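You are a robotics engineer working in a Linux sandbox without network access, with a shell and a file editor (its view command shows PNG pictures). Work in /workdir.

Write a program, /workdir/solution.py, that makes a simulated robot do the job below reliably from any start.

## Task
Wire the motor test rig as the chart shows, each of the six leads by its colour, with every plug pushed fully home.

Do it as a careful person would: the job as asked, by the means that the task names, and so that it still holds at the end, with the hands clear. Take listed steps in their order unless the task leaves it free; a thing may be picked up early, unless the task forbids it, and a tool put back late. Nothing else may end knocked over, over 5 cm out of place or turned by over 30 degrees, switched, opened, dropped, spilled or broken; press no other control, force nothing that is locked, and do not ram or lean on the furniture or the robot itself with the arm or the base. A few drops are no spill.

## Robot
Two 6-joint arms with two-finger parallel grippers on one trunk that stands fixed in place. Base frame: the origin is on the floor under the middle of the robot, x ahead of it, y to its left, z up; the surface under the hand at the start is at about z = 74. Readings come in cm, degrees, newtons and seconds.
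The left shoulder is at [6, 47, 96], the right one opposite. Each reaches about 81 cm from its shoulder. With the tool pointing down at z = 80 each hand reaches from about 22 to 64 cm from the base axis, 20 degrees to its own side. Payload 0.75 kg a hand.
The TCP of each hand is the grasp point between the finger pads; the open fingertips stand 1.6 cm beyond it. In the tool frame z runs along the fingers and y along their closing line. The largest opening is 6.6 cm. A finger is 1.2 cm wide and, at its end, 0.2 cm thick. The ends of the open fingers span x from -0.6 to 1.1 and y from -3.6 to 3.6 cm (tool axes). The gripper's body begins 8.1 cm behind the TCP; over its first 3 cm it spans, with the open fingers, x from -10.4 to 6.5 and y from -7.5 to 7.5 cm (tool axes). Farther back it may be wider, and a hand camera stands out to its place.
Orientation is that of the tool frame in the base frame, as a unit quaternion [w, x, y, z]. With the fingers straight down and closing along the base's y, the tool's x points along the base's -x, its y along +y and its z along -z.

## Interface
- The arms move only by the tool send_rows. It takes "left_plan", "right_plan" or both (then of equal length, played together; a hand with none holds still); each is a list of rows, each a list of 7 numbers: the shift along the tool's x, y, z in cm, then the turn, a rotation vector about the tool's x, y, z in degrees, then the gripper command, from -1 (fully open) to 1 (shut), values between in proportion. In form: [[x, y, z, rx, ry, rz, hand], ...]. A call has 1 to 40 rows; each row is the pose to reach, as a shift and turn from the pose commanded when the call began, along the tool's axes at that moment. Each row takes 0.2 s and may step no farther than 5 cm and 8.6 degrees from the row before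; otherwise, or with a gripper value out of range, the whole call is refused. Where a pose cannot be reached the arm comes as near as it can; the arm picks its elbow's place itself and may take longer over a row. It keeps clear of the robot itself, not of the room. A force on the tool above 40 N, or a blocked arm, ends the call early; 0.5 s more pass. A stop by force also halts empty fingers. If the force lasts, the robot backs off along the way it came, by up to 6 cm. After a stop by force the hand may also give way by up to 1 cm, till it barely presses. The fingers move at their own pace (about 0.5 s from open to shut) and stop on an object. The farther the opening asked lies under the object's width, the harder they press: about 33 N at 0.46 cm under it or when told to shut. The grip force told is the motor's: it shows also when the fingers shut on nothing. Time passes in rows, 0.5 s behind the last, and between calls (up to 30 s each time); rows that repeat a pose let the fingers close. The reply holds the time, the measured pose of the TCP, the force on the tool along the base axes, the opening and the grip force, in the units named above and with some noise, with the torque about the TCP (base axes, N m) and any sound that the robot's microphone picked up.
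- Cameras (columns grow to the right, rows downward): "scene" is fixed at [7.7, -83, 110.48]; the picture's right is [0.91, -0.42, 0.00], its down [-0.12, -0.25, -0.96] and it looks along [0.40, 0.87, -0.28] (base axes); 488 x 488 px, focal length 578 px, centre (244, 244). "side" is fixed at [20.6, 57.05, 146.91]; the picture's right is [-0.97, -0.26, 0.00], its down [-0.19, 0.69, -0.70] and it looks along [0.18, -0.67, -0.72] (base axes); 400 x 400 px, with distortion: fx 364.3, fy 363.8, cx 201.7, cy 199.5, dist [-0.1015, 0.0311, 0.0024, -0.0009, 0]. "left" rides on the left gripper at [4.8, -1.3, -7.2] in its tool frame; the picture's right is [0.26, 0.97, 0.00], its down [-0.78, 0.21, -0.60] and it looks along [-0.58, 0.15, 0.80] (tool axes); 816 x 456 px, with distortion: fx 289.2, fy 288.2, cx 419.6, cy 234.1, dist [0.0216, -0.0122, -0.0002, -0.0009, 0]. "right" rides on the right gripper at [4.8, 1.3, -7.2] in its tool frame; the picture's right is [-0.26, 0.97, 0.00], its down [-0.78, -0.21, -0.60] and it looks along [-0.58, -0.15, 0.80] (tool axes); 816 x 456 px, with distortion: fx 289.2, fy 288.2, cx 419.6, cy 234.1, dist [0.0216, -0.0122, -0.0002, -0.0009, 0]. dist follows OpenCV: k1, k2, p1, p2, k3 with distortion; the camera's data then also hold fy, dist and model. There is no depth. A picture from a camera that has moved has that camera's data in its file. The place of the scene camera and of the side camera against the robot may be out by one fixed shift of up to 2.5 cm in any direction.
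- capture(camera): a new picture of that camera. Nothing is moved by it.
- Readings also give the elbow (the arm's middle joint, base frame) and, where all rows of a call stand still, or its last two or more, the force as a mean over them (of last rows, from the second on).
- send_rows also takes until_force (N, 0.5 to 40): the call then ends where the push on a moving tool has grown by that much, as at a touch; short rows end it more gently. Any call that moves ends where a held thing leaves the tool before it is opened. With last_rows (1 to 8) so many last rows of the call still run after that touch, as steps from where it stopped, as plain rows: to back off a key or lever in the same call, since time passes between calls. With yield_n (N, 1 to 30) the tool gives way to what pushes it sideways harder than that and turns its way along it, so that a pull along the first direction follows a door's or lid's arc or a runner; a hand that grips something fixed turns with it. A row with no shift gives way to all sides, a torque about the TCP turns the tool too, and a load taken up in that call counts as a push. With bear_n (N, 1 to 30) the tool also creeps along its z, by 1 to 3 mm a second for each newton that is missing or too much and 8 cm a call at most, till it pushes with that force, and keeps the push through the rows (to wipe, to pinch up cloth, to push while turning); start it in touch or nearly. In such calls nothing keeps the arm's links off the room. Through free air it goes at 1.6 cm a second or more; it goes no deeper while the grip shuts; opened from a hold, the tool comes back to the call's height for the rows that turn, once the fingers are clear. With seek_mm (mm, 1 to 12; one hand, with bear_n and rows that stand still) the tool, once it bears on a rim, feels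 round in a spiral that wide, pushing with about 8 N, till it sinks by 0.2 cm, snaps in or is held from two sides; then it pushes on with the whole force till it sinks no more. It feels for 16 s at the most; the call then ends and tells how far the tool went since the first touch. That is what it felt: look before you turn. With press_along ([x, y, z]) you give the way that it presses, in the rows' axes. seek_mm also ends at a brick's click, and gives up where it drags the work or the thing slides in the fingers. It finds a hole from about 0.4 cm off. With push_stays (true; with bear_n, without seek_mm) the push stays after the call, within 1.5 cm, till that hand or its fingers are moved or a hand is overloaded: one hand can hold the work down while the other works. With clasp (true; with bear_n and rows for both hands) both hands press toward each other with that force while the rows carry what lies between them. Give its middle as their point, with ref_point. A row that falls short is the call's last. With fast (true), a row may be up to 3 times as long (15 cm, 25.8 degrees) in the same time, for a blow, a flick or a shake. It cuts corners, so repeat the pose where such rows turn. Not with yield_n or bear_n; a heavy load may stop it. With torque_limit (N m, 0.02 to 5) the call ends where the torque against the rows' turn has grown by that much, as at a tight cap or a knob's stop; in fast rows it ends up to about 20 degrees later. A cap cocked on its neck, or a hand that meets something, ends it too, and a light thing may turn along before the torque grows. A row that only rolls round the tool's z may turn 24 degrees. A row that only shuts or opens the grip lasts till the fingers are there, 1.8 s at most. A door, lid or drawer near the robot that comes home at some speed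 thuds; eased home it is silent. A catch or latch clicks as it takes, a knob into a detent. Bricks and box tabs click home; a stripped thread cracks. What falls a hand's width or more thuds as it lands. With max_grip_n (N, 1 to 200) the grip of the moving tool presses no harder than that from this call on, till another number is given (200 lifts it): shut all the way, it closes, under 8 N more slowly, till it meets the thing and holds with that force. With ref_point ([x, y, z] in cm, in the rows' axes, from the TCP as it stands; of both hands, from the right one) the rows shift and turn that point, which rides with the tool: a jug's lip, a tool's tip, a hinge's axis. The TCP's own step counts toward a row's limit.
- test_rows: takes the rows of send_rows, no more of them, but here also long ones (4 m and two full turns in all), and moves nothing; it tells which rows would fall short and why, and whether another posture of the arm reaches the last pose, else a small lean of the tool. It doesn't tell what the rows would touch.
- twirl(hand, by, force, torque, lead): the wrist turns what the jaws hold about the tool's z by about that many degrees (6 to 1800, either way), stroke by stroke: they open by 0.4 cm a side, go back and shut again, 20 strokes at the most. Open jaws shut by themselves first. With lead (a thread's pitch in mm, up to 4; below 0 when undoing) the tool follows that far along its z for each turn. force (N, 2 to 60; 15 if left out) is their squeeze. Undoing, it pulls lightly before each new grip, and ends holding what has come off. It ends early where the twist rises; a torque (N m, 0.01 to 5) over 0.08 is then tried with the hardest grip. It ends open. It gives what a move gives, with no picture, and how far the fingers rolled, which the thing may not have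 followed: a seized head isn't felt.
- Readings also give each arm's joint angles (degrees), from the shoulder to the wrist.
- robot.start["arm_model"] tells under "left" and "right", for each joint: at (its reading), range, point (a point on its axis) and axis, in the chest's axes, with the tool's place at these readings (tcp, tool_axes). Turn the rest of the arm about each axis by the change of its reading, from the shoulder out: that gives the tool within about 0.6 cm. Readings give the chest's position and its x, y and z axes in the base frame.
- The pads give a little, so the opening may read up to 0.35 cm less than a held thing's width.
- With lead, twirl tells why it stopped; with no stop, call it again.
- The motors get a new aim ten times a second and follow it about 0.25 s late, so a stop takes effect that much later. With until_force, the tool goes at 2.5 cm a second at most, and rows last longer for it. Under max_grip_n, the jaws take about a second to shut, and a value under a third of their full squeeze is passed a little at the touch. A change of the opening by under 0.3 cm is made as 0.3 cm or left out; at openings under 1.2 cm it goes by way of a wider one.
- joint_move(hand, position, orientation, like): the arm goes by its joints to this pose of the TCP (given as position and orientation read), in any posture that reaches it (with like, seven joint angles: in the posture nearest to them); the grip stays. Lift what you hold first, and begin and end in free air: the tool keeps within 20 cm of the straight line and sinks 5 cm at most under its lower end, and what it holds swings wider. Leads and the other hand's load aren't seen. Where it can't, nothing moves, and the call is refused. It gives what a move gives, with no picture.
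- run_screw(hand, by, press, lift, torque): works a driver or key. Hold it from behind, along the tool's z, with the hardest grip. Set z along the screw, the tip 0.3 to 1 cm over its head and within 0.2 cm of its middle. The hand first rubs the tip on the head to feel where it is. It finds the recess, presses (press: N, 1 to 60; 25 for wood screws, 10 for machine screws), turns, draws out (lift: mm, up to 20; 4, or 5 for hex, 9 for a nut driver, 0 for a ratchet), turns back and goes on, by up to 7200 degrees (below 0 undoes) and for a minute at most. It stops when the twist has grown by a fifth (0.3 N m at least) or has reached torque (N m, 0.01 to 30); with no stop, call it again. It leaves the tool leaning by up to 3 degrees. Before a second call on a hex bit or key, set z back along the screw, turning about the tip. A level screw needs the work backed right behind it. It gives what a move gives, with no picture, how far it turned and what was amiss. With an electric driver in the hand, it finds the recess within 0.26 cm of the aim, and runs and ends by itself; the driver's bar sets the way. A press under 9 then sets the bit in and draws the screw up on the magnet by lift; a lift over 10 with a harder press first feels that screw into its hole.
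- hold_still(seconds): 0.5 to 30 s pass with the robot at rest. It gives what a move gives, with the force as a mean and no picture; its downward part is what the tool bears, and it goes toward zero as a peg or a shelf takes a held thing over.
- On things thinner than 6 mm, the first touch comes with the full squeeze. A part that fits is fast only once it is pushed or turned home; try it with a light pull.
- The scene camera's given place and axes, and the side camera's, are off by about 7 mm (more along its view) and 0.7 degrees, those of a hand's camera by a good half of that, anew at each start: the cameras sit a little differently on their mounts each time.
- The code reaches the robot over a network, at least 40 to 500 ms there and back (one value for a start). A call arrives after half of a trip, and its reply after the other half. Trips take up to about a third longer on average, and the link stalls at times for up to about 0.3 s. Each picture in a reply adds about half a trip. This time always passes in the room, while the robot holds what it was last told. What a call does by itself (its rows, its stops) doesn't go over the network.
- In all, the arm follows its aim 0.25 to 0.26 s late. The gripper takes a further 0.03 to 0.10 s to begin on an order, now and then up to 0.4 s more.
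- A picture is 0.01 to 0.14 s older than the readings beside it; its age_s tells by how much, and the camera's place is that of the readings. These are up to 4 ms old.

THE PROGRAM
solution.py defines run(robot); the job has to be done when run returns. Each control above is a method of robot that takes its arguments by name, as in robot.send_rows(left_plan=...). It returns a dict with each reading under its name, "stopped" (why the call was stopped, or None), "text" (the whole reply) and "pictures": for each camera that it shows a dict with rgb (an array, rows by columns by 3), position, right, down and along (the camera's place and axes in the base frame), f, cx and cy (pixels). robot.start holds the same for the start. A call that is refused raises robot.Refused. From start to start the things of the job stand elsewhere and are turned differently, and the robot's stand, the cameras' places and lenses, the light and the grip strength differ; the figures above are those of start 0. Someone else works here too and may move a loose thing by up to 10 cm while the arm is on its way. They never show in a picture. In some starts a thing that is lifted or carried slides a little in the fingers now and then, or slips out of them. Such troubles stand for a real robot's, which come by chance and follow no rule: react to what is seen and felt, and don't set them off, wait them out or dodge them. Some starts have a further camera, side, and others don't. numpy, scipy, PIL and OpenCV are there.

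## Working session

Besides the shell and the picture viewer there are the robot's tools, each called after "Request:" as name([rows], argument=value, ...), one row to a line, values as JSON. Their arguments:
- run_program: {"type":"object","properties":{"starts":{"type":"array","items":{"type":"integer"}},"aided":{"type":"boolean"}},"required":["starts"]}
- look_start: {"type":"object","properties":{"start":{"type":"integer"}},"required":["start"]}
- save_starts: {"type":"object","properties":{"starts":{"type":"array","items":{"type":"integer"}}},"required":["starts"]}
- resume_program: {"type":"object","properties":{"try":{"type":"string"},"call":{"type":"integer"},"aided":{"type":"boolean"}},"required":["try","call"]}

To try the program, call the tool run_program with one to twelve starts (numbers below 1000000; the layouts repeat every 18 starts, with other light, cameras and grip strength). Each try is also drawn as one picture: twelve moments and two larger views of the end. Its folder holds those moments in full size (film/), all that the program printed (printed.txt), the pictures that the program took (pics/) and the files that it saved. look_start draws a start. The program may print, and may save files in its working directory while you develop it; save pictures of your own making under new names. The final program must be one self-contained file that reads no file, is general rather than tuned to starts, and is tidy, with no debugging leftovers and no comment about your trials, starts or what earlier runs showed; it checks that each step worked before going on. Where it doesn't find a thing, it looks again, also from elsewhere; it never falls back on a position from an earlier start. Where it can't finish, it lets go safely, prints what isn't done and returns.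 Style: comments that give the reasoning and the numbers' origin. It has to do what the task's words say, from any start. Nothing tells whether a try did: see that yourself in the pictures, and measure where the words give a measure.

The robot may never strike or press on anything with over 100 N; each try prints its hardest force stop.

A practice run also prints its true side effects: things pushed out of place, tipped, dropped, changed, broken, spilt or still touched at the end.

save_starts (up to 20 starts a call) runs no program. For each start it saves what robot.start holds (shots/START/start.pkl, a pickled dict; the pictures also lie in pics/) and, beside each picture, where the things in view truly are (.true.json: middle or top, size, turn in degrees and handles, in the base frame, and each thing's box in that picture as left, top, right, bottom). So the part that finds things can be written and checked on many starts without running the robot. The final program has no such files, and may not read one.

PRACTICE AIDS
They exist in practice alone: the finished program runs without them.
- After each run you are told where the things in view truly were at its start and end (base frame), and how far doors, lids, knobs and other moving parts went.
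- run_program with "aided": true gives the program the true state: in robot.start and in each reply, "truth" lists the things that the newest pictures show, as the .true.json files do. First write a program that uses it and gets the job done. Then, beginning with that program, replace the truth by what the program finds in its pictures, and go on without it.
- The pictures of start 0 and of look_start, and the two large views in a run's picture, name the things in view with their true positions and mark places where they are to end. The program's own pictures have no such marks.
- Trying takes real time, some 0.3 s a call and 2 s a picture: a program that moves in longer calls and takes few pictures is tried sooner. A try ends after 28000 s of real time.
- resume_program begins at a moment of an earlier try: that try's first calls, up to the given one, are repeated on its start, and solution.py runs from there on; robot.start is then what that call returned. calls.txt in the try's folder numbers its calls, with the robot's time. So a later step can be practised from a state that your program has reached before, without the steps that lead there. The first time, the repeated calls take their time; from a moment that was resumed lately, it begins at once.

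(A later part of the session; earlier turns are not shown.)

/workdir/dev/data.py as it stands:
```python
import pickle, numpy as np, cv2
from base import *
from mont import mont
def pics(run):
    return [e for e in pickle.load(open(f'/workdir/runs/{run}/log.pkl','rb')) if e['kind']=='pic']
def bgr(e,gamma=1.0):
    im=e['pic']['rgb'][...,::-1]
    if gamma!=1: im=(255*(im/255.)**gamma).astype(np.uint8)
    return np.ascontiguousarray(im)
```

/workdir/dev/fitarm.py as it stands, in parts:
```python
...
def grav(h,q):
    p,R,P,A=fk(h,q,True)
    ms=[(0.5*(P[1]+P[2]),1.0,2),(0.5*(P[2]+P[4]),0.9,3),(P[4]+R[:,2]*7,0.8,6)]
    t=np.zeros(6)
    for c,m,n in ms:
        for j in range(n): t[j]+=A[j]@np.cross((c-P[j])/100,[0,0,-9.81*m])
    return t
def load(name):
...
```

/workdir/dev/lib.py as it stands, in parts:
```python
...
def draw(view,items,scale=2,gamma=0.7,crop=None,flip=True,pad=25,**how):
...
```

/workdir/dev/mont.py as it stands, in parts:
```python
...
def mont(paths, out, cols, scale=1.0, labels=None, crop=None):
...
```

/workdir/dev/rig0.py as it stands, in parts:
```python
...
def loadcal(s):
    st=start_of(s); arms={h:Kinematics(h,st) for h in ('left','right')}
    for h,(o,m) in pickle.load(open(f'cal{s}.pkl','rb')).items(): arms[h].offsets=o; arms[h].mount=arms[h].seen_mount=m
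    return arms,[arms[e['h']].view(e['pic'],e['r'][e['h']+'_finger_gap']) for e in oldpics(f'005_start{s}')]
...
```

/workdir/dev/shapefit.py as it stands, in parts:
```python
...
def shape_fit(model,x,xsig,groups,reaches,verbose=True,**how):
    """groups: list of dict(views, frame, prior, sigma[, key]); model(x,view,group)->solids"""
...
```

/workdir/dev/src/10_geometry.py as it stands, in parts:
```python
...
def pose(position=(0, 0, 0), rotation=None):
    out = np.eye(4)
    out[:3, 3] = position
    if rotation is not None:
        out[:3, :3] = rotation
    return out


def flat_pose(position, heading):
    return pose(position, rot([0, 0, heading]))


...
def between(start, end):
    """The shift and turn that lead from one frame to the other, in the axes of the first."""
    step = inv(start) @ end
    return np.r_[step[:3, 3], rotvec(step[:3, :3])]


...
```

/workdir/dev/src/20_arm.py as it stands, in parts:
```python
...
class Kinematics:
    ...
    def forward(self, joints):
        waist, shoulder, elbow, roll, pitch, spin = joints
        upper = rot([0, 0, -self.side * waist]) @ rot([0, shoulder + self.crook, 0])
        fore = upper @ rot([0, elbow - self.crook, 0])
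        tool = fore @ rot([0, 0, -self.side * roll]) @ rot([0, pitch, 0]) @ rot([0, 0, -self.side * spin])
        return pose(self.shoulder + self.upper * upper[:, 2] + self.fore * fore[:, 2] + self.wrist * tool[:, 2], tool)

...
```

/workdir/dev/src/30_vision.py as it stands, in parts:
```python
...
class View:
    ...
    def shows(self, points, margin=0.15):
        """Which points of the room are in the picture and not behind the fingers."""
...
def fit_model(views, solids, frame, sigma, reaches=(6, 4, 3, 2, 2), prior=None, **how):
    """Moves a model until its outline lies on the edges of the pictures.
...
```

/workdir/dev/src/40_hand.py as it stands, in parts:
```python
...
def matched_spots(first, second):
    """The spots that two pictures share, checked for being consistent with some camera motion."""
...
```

View /workdir/v/a.png

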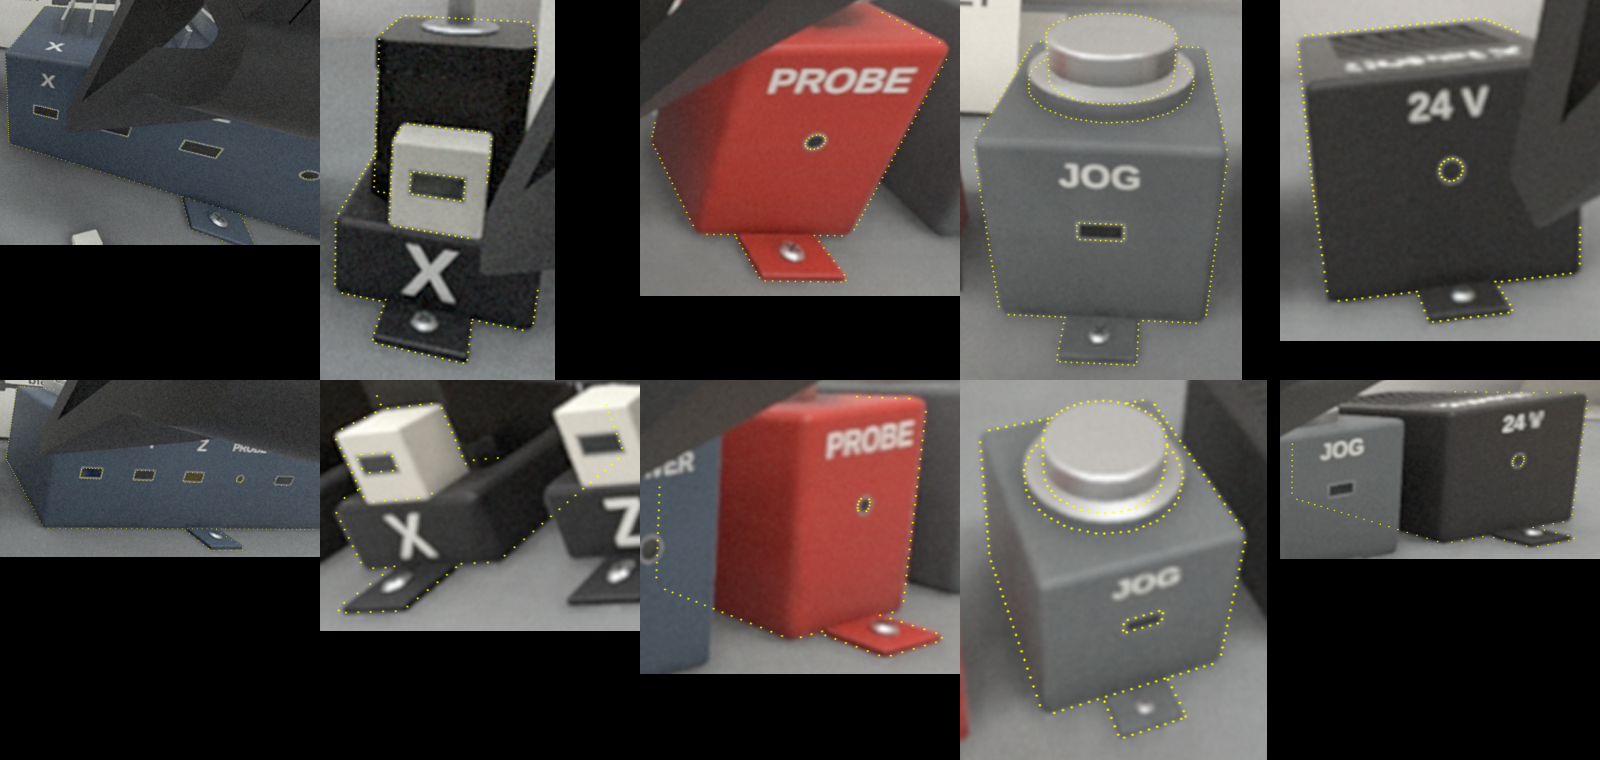

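```bash
cd /workdir/dev; cat > cal2.py <<'EOF'
from rig0 import *
from fitarm import grav
import os
def fitx(arms,views,pairs,extra):
    first, second = (np.concatenate([np.full(len(pair[2]), pair[k]) for pair in pairs]) for k in (0, 1))
    spots = np.vstack([pair[2] for pair in pairs]); hi=np.array([v.arm.hand=='right' for v in views]).astype(int)
    sigma = np.tile(np.r_[[1.5, 1.5, 1.5, 5, 5, 5, 0.02, 0.02, 0.03, 0.1, 0.1, 0.1],extra], len(arms)); n=len(sigma)//2
    T=np.array([grav(v.arm.hand,v.joints) for v in views])
    def misses(values):
        X=(values*sigma).reshape(2,n)
        cams=[]
        for v,h,t in zip(views,hi,T):
            own=X[h]; g=np.array([0,own[16],own[17],own[18],own[19],0])*t
            cams.append(pose(own[20:23])@v.arm.forward(v.joints+own[:6]+g)@pose(own[6:9],rot(own[9:12]))@v.arm.seen_mount)
        cameras=np.array(cams)
        def fix(s,idx):
            o=X[hi[idx]]; return np.c_[s*(1+o[:,12:13]+o[:,15:16]*(s**2).sum(1,keepdims=True))+o[:,13:15],np.ones(len(s))]
        here,there=fix(spots[:,:2],first),fix(spots[:,2:],second)
        axes_a, axes_b = cameras[first, :3, :3], cameras[second, :3, :3]
        ray_a, ray_b = np.einsum("nij,nj->ni", axes_a, here), np.einsum("nij,nj->ni", axes_b, there)
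        base = cameras[second, :3, 3] - cameras[first, :3, 3]
        plane_a, plane_b = np.cross(base, ray_a), np.cross(base, ray_b)
        slopes = np.c_[np.einsum("ni,nij->nj", plane_a, axes_b[:, :, :2]),np.einsum("ni,nij->nj", plane_b, axes_a[:, :, :2])]
        return views[0].focal[0] * (plane_a * ray_b).sum(1) / norm(slopes, axis=1)
    values=np.concatenate([np.r_[a.offsets,np.zeros(n-6)] for a in arms])/sigma
    for tolerance in (1, 0.6, 0.6, 0.6,0.6,0.6):
        miss = misses(values)
        slope = np.array([(misses(values + 1e-3 * step) - miss) / 1e-3 for step in np.eye(len(values))]).T
        weight = 1 / (1 + (miss / tolerance) ** 2) ** 2 / (2 * tolerance) ** 2
        values = values - np.linalg.solve(slope.T @ (weight[:, None] * slope) + np.eye(len(values)),slope.T @ (weight * miss) + values)
    np.set_printoptions(precision=4,linewidth=250)
    print(np.median(np.abs(misses(values))).round(4)); X=(values*sigma).reshape(2,n); print(np.c_[X[:,:12].round(2),X[:,12:]])
for s in (0,9):
    arms,V=loadcal(s)
    if not os.path.exists(f'pairs{s}.pkl'):
        pairs = [(i, j, matched_spots(V[i], V[j])) for i, j in itertools.combinations(range(len(V)), 2) if 3 < norm(V[i].camera[:3, 3] - V[j].camera[:3, 3]) < 32]
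        pickle.dump([(i, j, spots[::len(spots) // 30 + 1]) for i, j, spots in pairs if len(spots)],open(f'pairs{s}.pkl','wb'))
    pairs=pickle.load(open(f'pairs{s}.pkl','rb')); e=1e-7
    for ex in ([e]*11,[.01,.01,.01,.01]+[e]*7,[e]*4+[.3]*4+[e]*3,[.01,.01,.01,.01]+[.3]*4+[.3]*3): fitx(list(arms.values()),V,pairs,ex)
EOF
time python3 cal2.py
```

```text
0.2721
[[ 0.34  0.5  -0.19 -3.53  1.56 -4.53 -0.02 -0.02 -0.04  0.02  0.02  0.   -0.    0.    0.   -0.    0.   -0.    0.   -0.    0.   -0.   -0.  ]
 [ 2.4   0.71 -0.68 -3.91 -2.38 -3.63 -0.02  0.02  0.01 -0.02 -0.01 -0.   -0.    0.    0.   -0.    0.   -0.    0.   -0.   -0.    0.    0.  ]]
0.2693
[[ 0.35    0.51   -0.2    -3.53    1.56   -4.56   -0.01   -0.03   -0.06    0.02    0.01    0.     -0.0016  0.0008  0.0003  0.0002  0.     -0.      0.     -0.      0.     -0.     -0.    ]
 [ 2.4     0.71   -0.67   -3.9    -2.38   -3.65    0.01    0.03   -0.03   -0.02   -0.09   -0.     -0.0022 -0.0002 -0.0007 -0.0011  0.     -0.      0.     -0.     -0.      0.      0.    ]]
0.2553
[[ 0.38    0.28    0.03   -3.59    1.6    -4.52   -0.02   -0.01   -0.06    0.04    0.08    0.     -0.     -0.      0.      0.      0.0134 -0.0416  0.156  -0.1584  0.     -0.     -0.    ]
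 [ 2.42    0.46   -0.42   -3.95   -2.33   -3.61   -0.01    0.02   -0.02   -0.06    0.07   -0.     -0.      0.      0.     -0.      0.0128 -0.0431  0.0987 -0.3122 -0.      0.      0.    ]]
0.2496
[[ 0.26    0.27    0.02   -3.58    1.6    -4.53   -0.02   -0.01   -0.07    0.03    0.03    0.     -0.0012 -0.0001 -0.0006  0.0001  0.0131 -0.0375  0.1336 -0.1607  0.0469 -0.2078 -0.0389]
 [ 2.21    0.51   -0.41   -3.95   -2.34   -3.64    0.01    0.     -0.05   -0.09    0.06   -0.     -0.0015 -0.0001  0.0002 -0.0002  0.013  -0.0398  0.1678 -0.2964 -0.0467  0.2072  0.0395]]
0.2532
[[-0.1  -0.23  0.27  0.71 -0.82  4.01  0.01  0.   -0.02  0.03 -0.02 -0.    0.    0.    0.   -0.   -0.   -0.   -0.    0.   -0.    0.   -0.  ]
 [-0.48 -0.22  0.16  0.79  0.14  0.56 -0.01 -0.03 -0.01 -0.02 -0.05  0.   -0.    0.    0.   -0.   -0.   -0.   -0.   -0.    0.   -0.    0.  ]]
0.2492
[[-0.09   -0.23    0.29    0.71   -0.82    3.99    0.01   -0.     -0.      0.07    0.06   -0.      0.0007  0.001   0.002   0.0002 -0.     -0.     -0.      0.     -0.      0.     -0.    ]
 [-0.47   -0.23    0.18    0.79    0.13    0.59    0.02   -0.03   -0.02   -0.02    0.01    0.      0.0001  0.0008  0.0014 -0.0008 -0.     -0.     -0.     -0.      0.     -0.      0.    ]]
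0.2493
[[-0.11   -0.2     0.3     0.73   -0.8     4.03    0.01    0.     -0.03    0.03   -0.03   -0.      0.      0.      0.      0.      0.0005 -0.0227 -0.1716 -0.0078 -0.      0.     -0.    ]
 [-0.48   -0.25    0.21    0.79    0.15    0.57   -0.     -0.02   -0.02   -0.01    0.      0.     -0.      0.      0.     -0.      0.0044 -0.0233 -0.1524 -0.0349  0.     -0.      0.    ]]
0.2444
[[-0.05   -0.1     0.22    0.74   -0.8     4.02    0.     -0.01   -0.01    0.07    0.07   -0.      0.0007  0.0012  0.0025  0.0009 -0.0057 -0.017  -0.1693 -0.0201 -0.0083  0.0802 -0.0501]
 [-0.39   -0.17    0.19    0.8     0.13    0.61    0.02   -0.02   -0.01   -0.      0.01    0.     -0.0003  0.0008  0.0008 -0.0006  0.001  -0.0171 -0.052  -0.0105  0.0083 -0.0807  0.0507]]
real	2m36.296s
user	4m25.158s
sys	0m1.983s
```

```bash
cd /workdir/dev; cat > plug0.py <<'EOF'
from rig0 import *
from shapefit import *
def flatplug(x,key,tip): return [box((-x[0],0),(-x[1],x[1]),(-x[2],x[2]),x[3],look=key),box((-0.1,x[4]),(-x[5],x[5]),(-x[6],x[6]),0.03,look=tip),rod(0,[(-x[0]+.05,x[7]),(-x[0]-x[8],x[9])],look=key)]
def roundplug(x,key,tip): return [box((-x[0],0),(-x[1],x[1]),(-x[2],x[2]),x[3],look=key),rod(0,[(-0.1,x[5]),(x[4],x[5])],look=tip),rod(0,[(-x[0]+.05,x[7]),(-x[0]-x[8],x[9])],look=key)]
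K={'red':(.6,-.3,-.3,0,0),'green':(-.7,1,-.3,0,0),'blue':(-.6,-.1,.7,0,0),'yellow':(.3,.3,-.6,0,0),'white':LIGHT,'black':DARK}
T={'motor':(flatplug,[3.0,0.85,0.6,0.15,0.9,0.6,0.25,0.35,1.6,0.22],[('red',40.5,16.6,-103),('red',39.3,11.1,-103),('green',43.6,27.2,-94),('green',43.2,21.6,-94),('blue',43.2,4.6,-64),('blue',45.7,-0.1,-57)],1.3),
   'yellow':(roundplug,[3.0,0.65,0.65,0.15,1.5,0.18,0.25,0.35,1.6,0.22],[('yellow',46.1,-9.4,-112),('yellow',43,-14.6,-108)],1.0),
   'white':(flatplug,[3.0,0.85,0.6,0.15,1.1,0.6,0.23,0.35,1.6,0.22],[('white',43.7,-20.1,-126),('white',40.4,-24.6,-126)],1.1),
   'black':(roundplug,[3.0,0.65,0.65,0.15,1.0,0.27,0.25,0.35,1.6,0.22],[('black',42.9,-39.4,-107),('black',44.6,-34.0,-107)],1.2)}
if __name__=='__main__':
    arms,V=loadcal(0); ims=[]
    for name,(f,x,ps,ahead) in T.items():
        G=[]
        for c,px,py,yaw in ps:
            F=flat_pose([px,py,74.45],yaw+90)@pose([ahead,0,0]); m=F[:3,3]
            W=[v for v in V if v.shows(m[None])[0] and norm(v.camera[:3,3]-m)<22]
            G.append(dict(views=W,frame=F,prior=F,sigma=[1,1,0.3,3,3,5],c=c))
        mod=lambda x,v,g:f(x,K[g['c']],EDGE)
        x,s=shape_fit(mod,x,0.3,G,[14,12,10,8,6,5,4,3,2,2],verbose=False)
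        print(name,np.round(x,3).tolist(),'\n   ',s)
        for g in G:
            print('   ',len(g['views']),g['frame'][:3,3],between(g['prior'],g['frame']),np.median([fit_model([v],mod(x,v,g),g['frame'],[1e-3]*6,(2,)).share for v in g['views']]).round(2))
        g=G[-1]; W=sorted(g['views'],key=lambda v:norm(v.camera[:3,3]-g['frame'][:3,3]))
        for v in (W[1],W[len(W)*3//4]):
            im=draw(v,[(mod(x,v,g),g['frame'])],4,crop='auto',pad=8); k=min(400/im.shape[1],380/im.shape[0]); ims.append(cv2.resize(im,None,fx=k,fy=k,interpolation=cv2.INTER_AREA))
    mont(ims[0::2]+ims[1::2],'../v/a.png',4)
EOF
time python3 plug0.py
```

```text
motor [2.558, 0.828, 0.576, 0.188, 0.805, 0.586, 0.251, 0.414, 1.932, 0.131] 
    [0.01 0.   0.01 0.02 0.01 0.   0.01 0.   0.04 0.01]
    10 [41.6  16.97 74.42] [-0.31  0.61 -0.03 -1.43  0.37  0.62] 0.9
    3 [40.42 11.45 74.47] [-0.29  0.59  0.02 -1.96 -0.16 -0.11] 0.88
    12 [44.66 27.82 74.37] [-0.29  0.69 -0.08 -1.45  0.03  0.  ] 0.84
    13 [44.28 22.2  74.42] [-0.26  0.68 -0.03 -1.34  0.04 -0.26] 0.88
    16 [44.34  5.88 74.43] [ 0.29  0.64 -0.02 -0.3   0.58  1.17] 0.81
    23 [46.96  1.26 74.31] [ 0.5   0.45 -0.14  1.14 -0.11  1.81] 0.73
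yellow [2.582, 0.639, 0.629, 0.222, 1.5, 0.002, 0.25, 0.426, 1.774, 0.142] 
    [0.02 0.   0.01 0.03 0.3  0.01 0.3  0.01 0.02 0.01]
    23 [47.4  -9.16 74.43] [ 0.11  0.71 -0.02  0.01  0.42  0.8 ] 0.68
    17 [ 44.43 -14.33  74.44] [ 0.28  0.7  -0.01 -1.45 -0.02  0.84] 0.76
white [3.459, 0.463, 0.83, 0.303, 0.949, 0.09, 0.314, 0.379, 2.177, 0.169] 
    [0.03 0.01 0.03 0.07 0.02 0.02 0.02 0.01 0.04 0.01]
    15 [ 45.05 -20.68  74.16] [ 0.33  0.32 -0.29  1.27  1.68 -4.34] 0.31
    5 [ 41.83 -25.31  74.13] [ 0.48  0.26 -0.32  0.24  1.27 -3.49] 0.32
black [3.494, 0.605, 0.682, 0.477, 1.0, 0.002, 0.25, 0.212, 2.192, 0.187] 
    [0.05 0.01 0.05 0.08 0.3  0.01 0.3  0.01 0.05 0.01]
    9 [ 44.94 -39.23  74.53] [ 0.7   0.76  0.08 -0.57 -2.15  0.09] 0.61
    13 [ 46.47 -33.9   74.49] [ 0.56  0.64  0.04  0.97 -1.29 -0.42] 0.54
real	0m6.304s
user	0m8.278s
sys	0m0.210s
```

View /workdir/v/a.png

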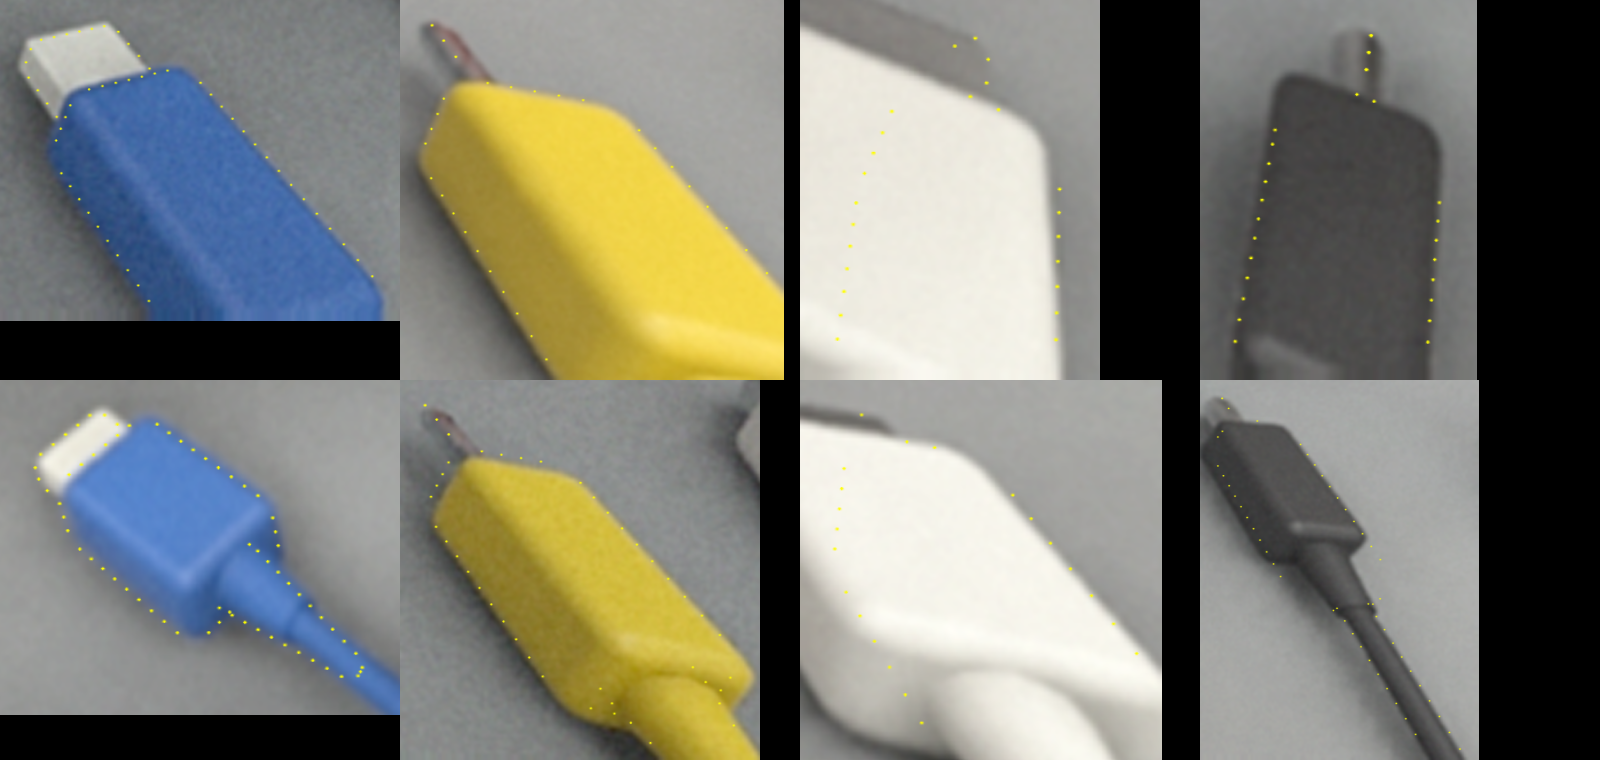

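```bash
cd /workdir; ls; ls dev dev/src runs; cat dev/src/00_head.py dev/src/10_geometry.py dev/src/20_arm.py
```

```text
dev
pics
runs
shots
solution.py
start0
v
dev:
__pycache__
base.py
cal0.pkl
cal1.py
cal2.py
cal9.pkl
data.py
fing0.py
fing1.py
fing2.py
fing3.py
fitarm.py
kin0.py
lib.py
mont.py
pairs0.pkl
pairs9.pkl
plug0.py
rig0.py
rig1.py
rig2.py
sfm.py
shapefit.py
src

dev/src:
00_head.py
10_geometry.py
20_arm.py
30_vision.py
40_hand.py

runs:
002_start1
003_start0
005_start0
005_start9
006_start0
006_start9
"""Wires the motor test rig."""
import itertools
from typing import NamedTuple

import cv2
import numpy as np
from numpy.linalg import inv, norm
from scipy.ndimage import gaussian_filter1d
from scipy.spatial import ConvexHull
from scipy.spatial.transform import Rotation

TABLE = 74.0

# How an outline shows in a picture: weights of the step in red, green and blue towards the inside,
# of a step of any colour, and of a thin light line.
EDGE = (0, 0, 0, 1, 0)
LINE = (0, 0, 0, 0, 1)
LIGHT = (1 / 3, 1 / 3, 1 / 3, 0, 0)
DARK = (-1 / 3, -1 / 3, -1 / 3, 0, 0)
# ------------------------------------------------------------------ geometry
# Poses are 4 x 4 matrices, lengths are in cm, and angles in degrees unless marked otherwise.

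def rot(vector):
    """Rotation matrix of a rotation vector in degrees."""
    return cv2.Rodrigues(np.radians(np.asarray(vector, float)))[0]


def rotvec(matrix):
    return Rotation.from_matrix(matrix).as_rotvec(degrees=True)


def pose(position=(0, 0, 0), rotation=None):
    out = np.eye(4)
    out[:3, 3] = position
    if rotation is not None:
        out[:3, :3] = rotation
    return out


def flat_pose(position, heading):
    return pose(position, rot([0, 0, heading]))


def apply(frame, points):
    return np.asarray(points, float) @ frame[:3, :3].T + frame[:3, 3]


def nudged(frame, twist):
    """The frame after a shift and a turn, both given in its own axes."""
    return frame @ pose(twist[:3], rot(twist[3:]))


def between(start, end):
    """The shift and turn that lead from one frame to the other, in the axes of the first."""
    step = inv(start) @ end
    return np.r_[step[:3, 3], rotvec(step[:3, :3])]


def heading_of(frame):
    return np.degrees(np.arctan2(frame[1, 0], frame[0, 0]))


def wrapped(angle):
    return (angle + 180) % 360 - 180


def unit(vectors):
    return vectors / (norm(vectors, axis=-1, keepdims=True) + 1e-12)
# ------------------------------------------------------------------ one arm's kinematics

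class Kinematics:
    """One arm's chain, taken from the arm model, and what is known of the errors in its readings.

    The true joint angles are the read ones plus constant offsets, and the camera sits on the true
    tool at the pose mount. Both start from the given values and are calibrated from pictures.
    """

    def __init__(self, hand, start):
        self.hand, self.side = hand, 1 if hand == "left" else -1
        model = start["arm_model"][hand]
        used = [k for k, (low, high) in enumerate(model["range"]) if high > low]
        self.limits = np.array(model["range"], float)[used]
        points = np.array(model["point"], float)[used]
        self.shoulder = points[1] + np.round(start["chest position"], 1)
        self.upper, self.fore = norm(points[2] - points[1]), norm(points[4] - points[2])
        self.wrist = norm(np.array(model["tcp"]) - points[4])
        bend = np.degrees(np.arccos(unit(points[2] - points[1]) @ unit(points[4] - points[2])))
        self.crook = model["at"][used[2]] - bend  # the elbow's reading when the arm is straight
        self.offsets = np.zeros(6)
        self.given_mount = inv(read_pose(start, hand)) @ camera_pose(start["pictures"][hand])
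        self.mount = self.seen_mount = self.given_mount

    def forward(self, joints):
        waist, shoulder, elbow, roll, pitch, spin = joints
        upper = rot([0, 0, -self.side * waist]) @ rot([0, shoulder + self.crook, 0])
        fore = upper @ rot([0, elbow - self.crook, 0])
        tool = fore @ rot([0, 0, -self.side * roll]) @ rot([0, pitch, 0]) @ rot([0, 0, -self.side * spin])
        return pose(self.shoulder + self.upper * upper[:, 2] + self.fore * fore[:, 2] + self.wrist * tool[:, 2], tool)

    def inverse(self, tool):
        """The joint angles for a tool pose, with the elbow up and the wrist bent down."""
        to_wrist = tool[:3, 3] - self.wrist * tool[:3, 2] - self.shoulder
        waist = np.degrees(np.arctan2(to_wrist[1], to_wrist[0]))
        cosine = (to_wrist @ to_wrist - self.upper ** 2 - self.fore ** 2) / (2 * self.upper * self.fore)
        bend = np.arccos(np.clip(cosine, -1, 1))
        lean = np.arctan2(norm(to_wrist[:2]), to_wrist[2]) - np.arctan2(self.fore * np.sin(bend),
                                                                      self.upper + self.fore * np.cos(bend))
        rest = (rot([0, 0, waist]) @ rot([0, np.degrees(lean + bend), 0])).T @ tool[:3, :3]
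        roll, spin = np.degrees([np.arctan2(rest[1, 2], rest[0, 2]), np.arctan2(rest[2, 1], -rest[2, 0])])
        return np.array([-self.side * waist, np.degrees(lean) - self.crook, np.degrees(bend) + self.crook,
                         -self.side * roll, np.degrees(np.arccos(np.clip(rest[2, 2], -1, 1))), -self.side * spin])

    def slack(self, tool):
        """How far the wrist stays short of the straight arm's length at this pose."""
        return self.upper + self.fore - norm(tool[:3, 3] - self.wrist * tool[:3, 2] - self.shoulder)

    def view(self, picture, gap):
        # The camera's reading has finer steps than the tool's, so the joint angles are taken from it.
        return View(picture, self, self.inverse(camera_pose(picture) @ inv(self.given_mount)), gap)


def read_pose(reply, hand):
    w, x, y, z = reply[hand + "_orientation"]
    return pose(reply[hand + "_position"], Rotation.from_quat([x, y, z, w]).as_matrix())


def camera_pose(picture):
    axes = np.array([picture["right"], picture["down"], picture["along"]], float).T
    return pose(picture["position"], Rotation.from_matrix(axes).as_matrix())
```

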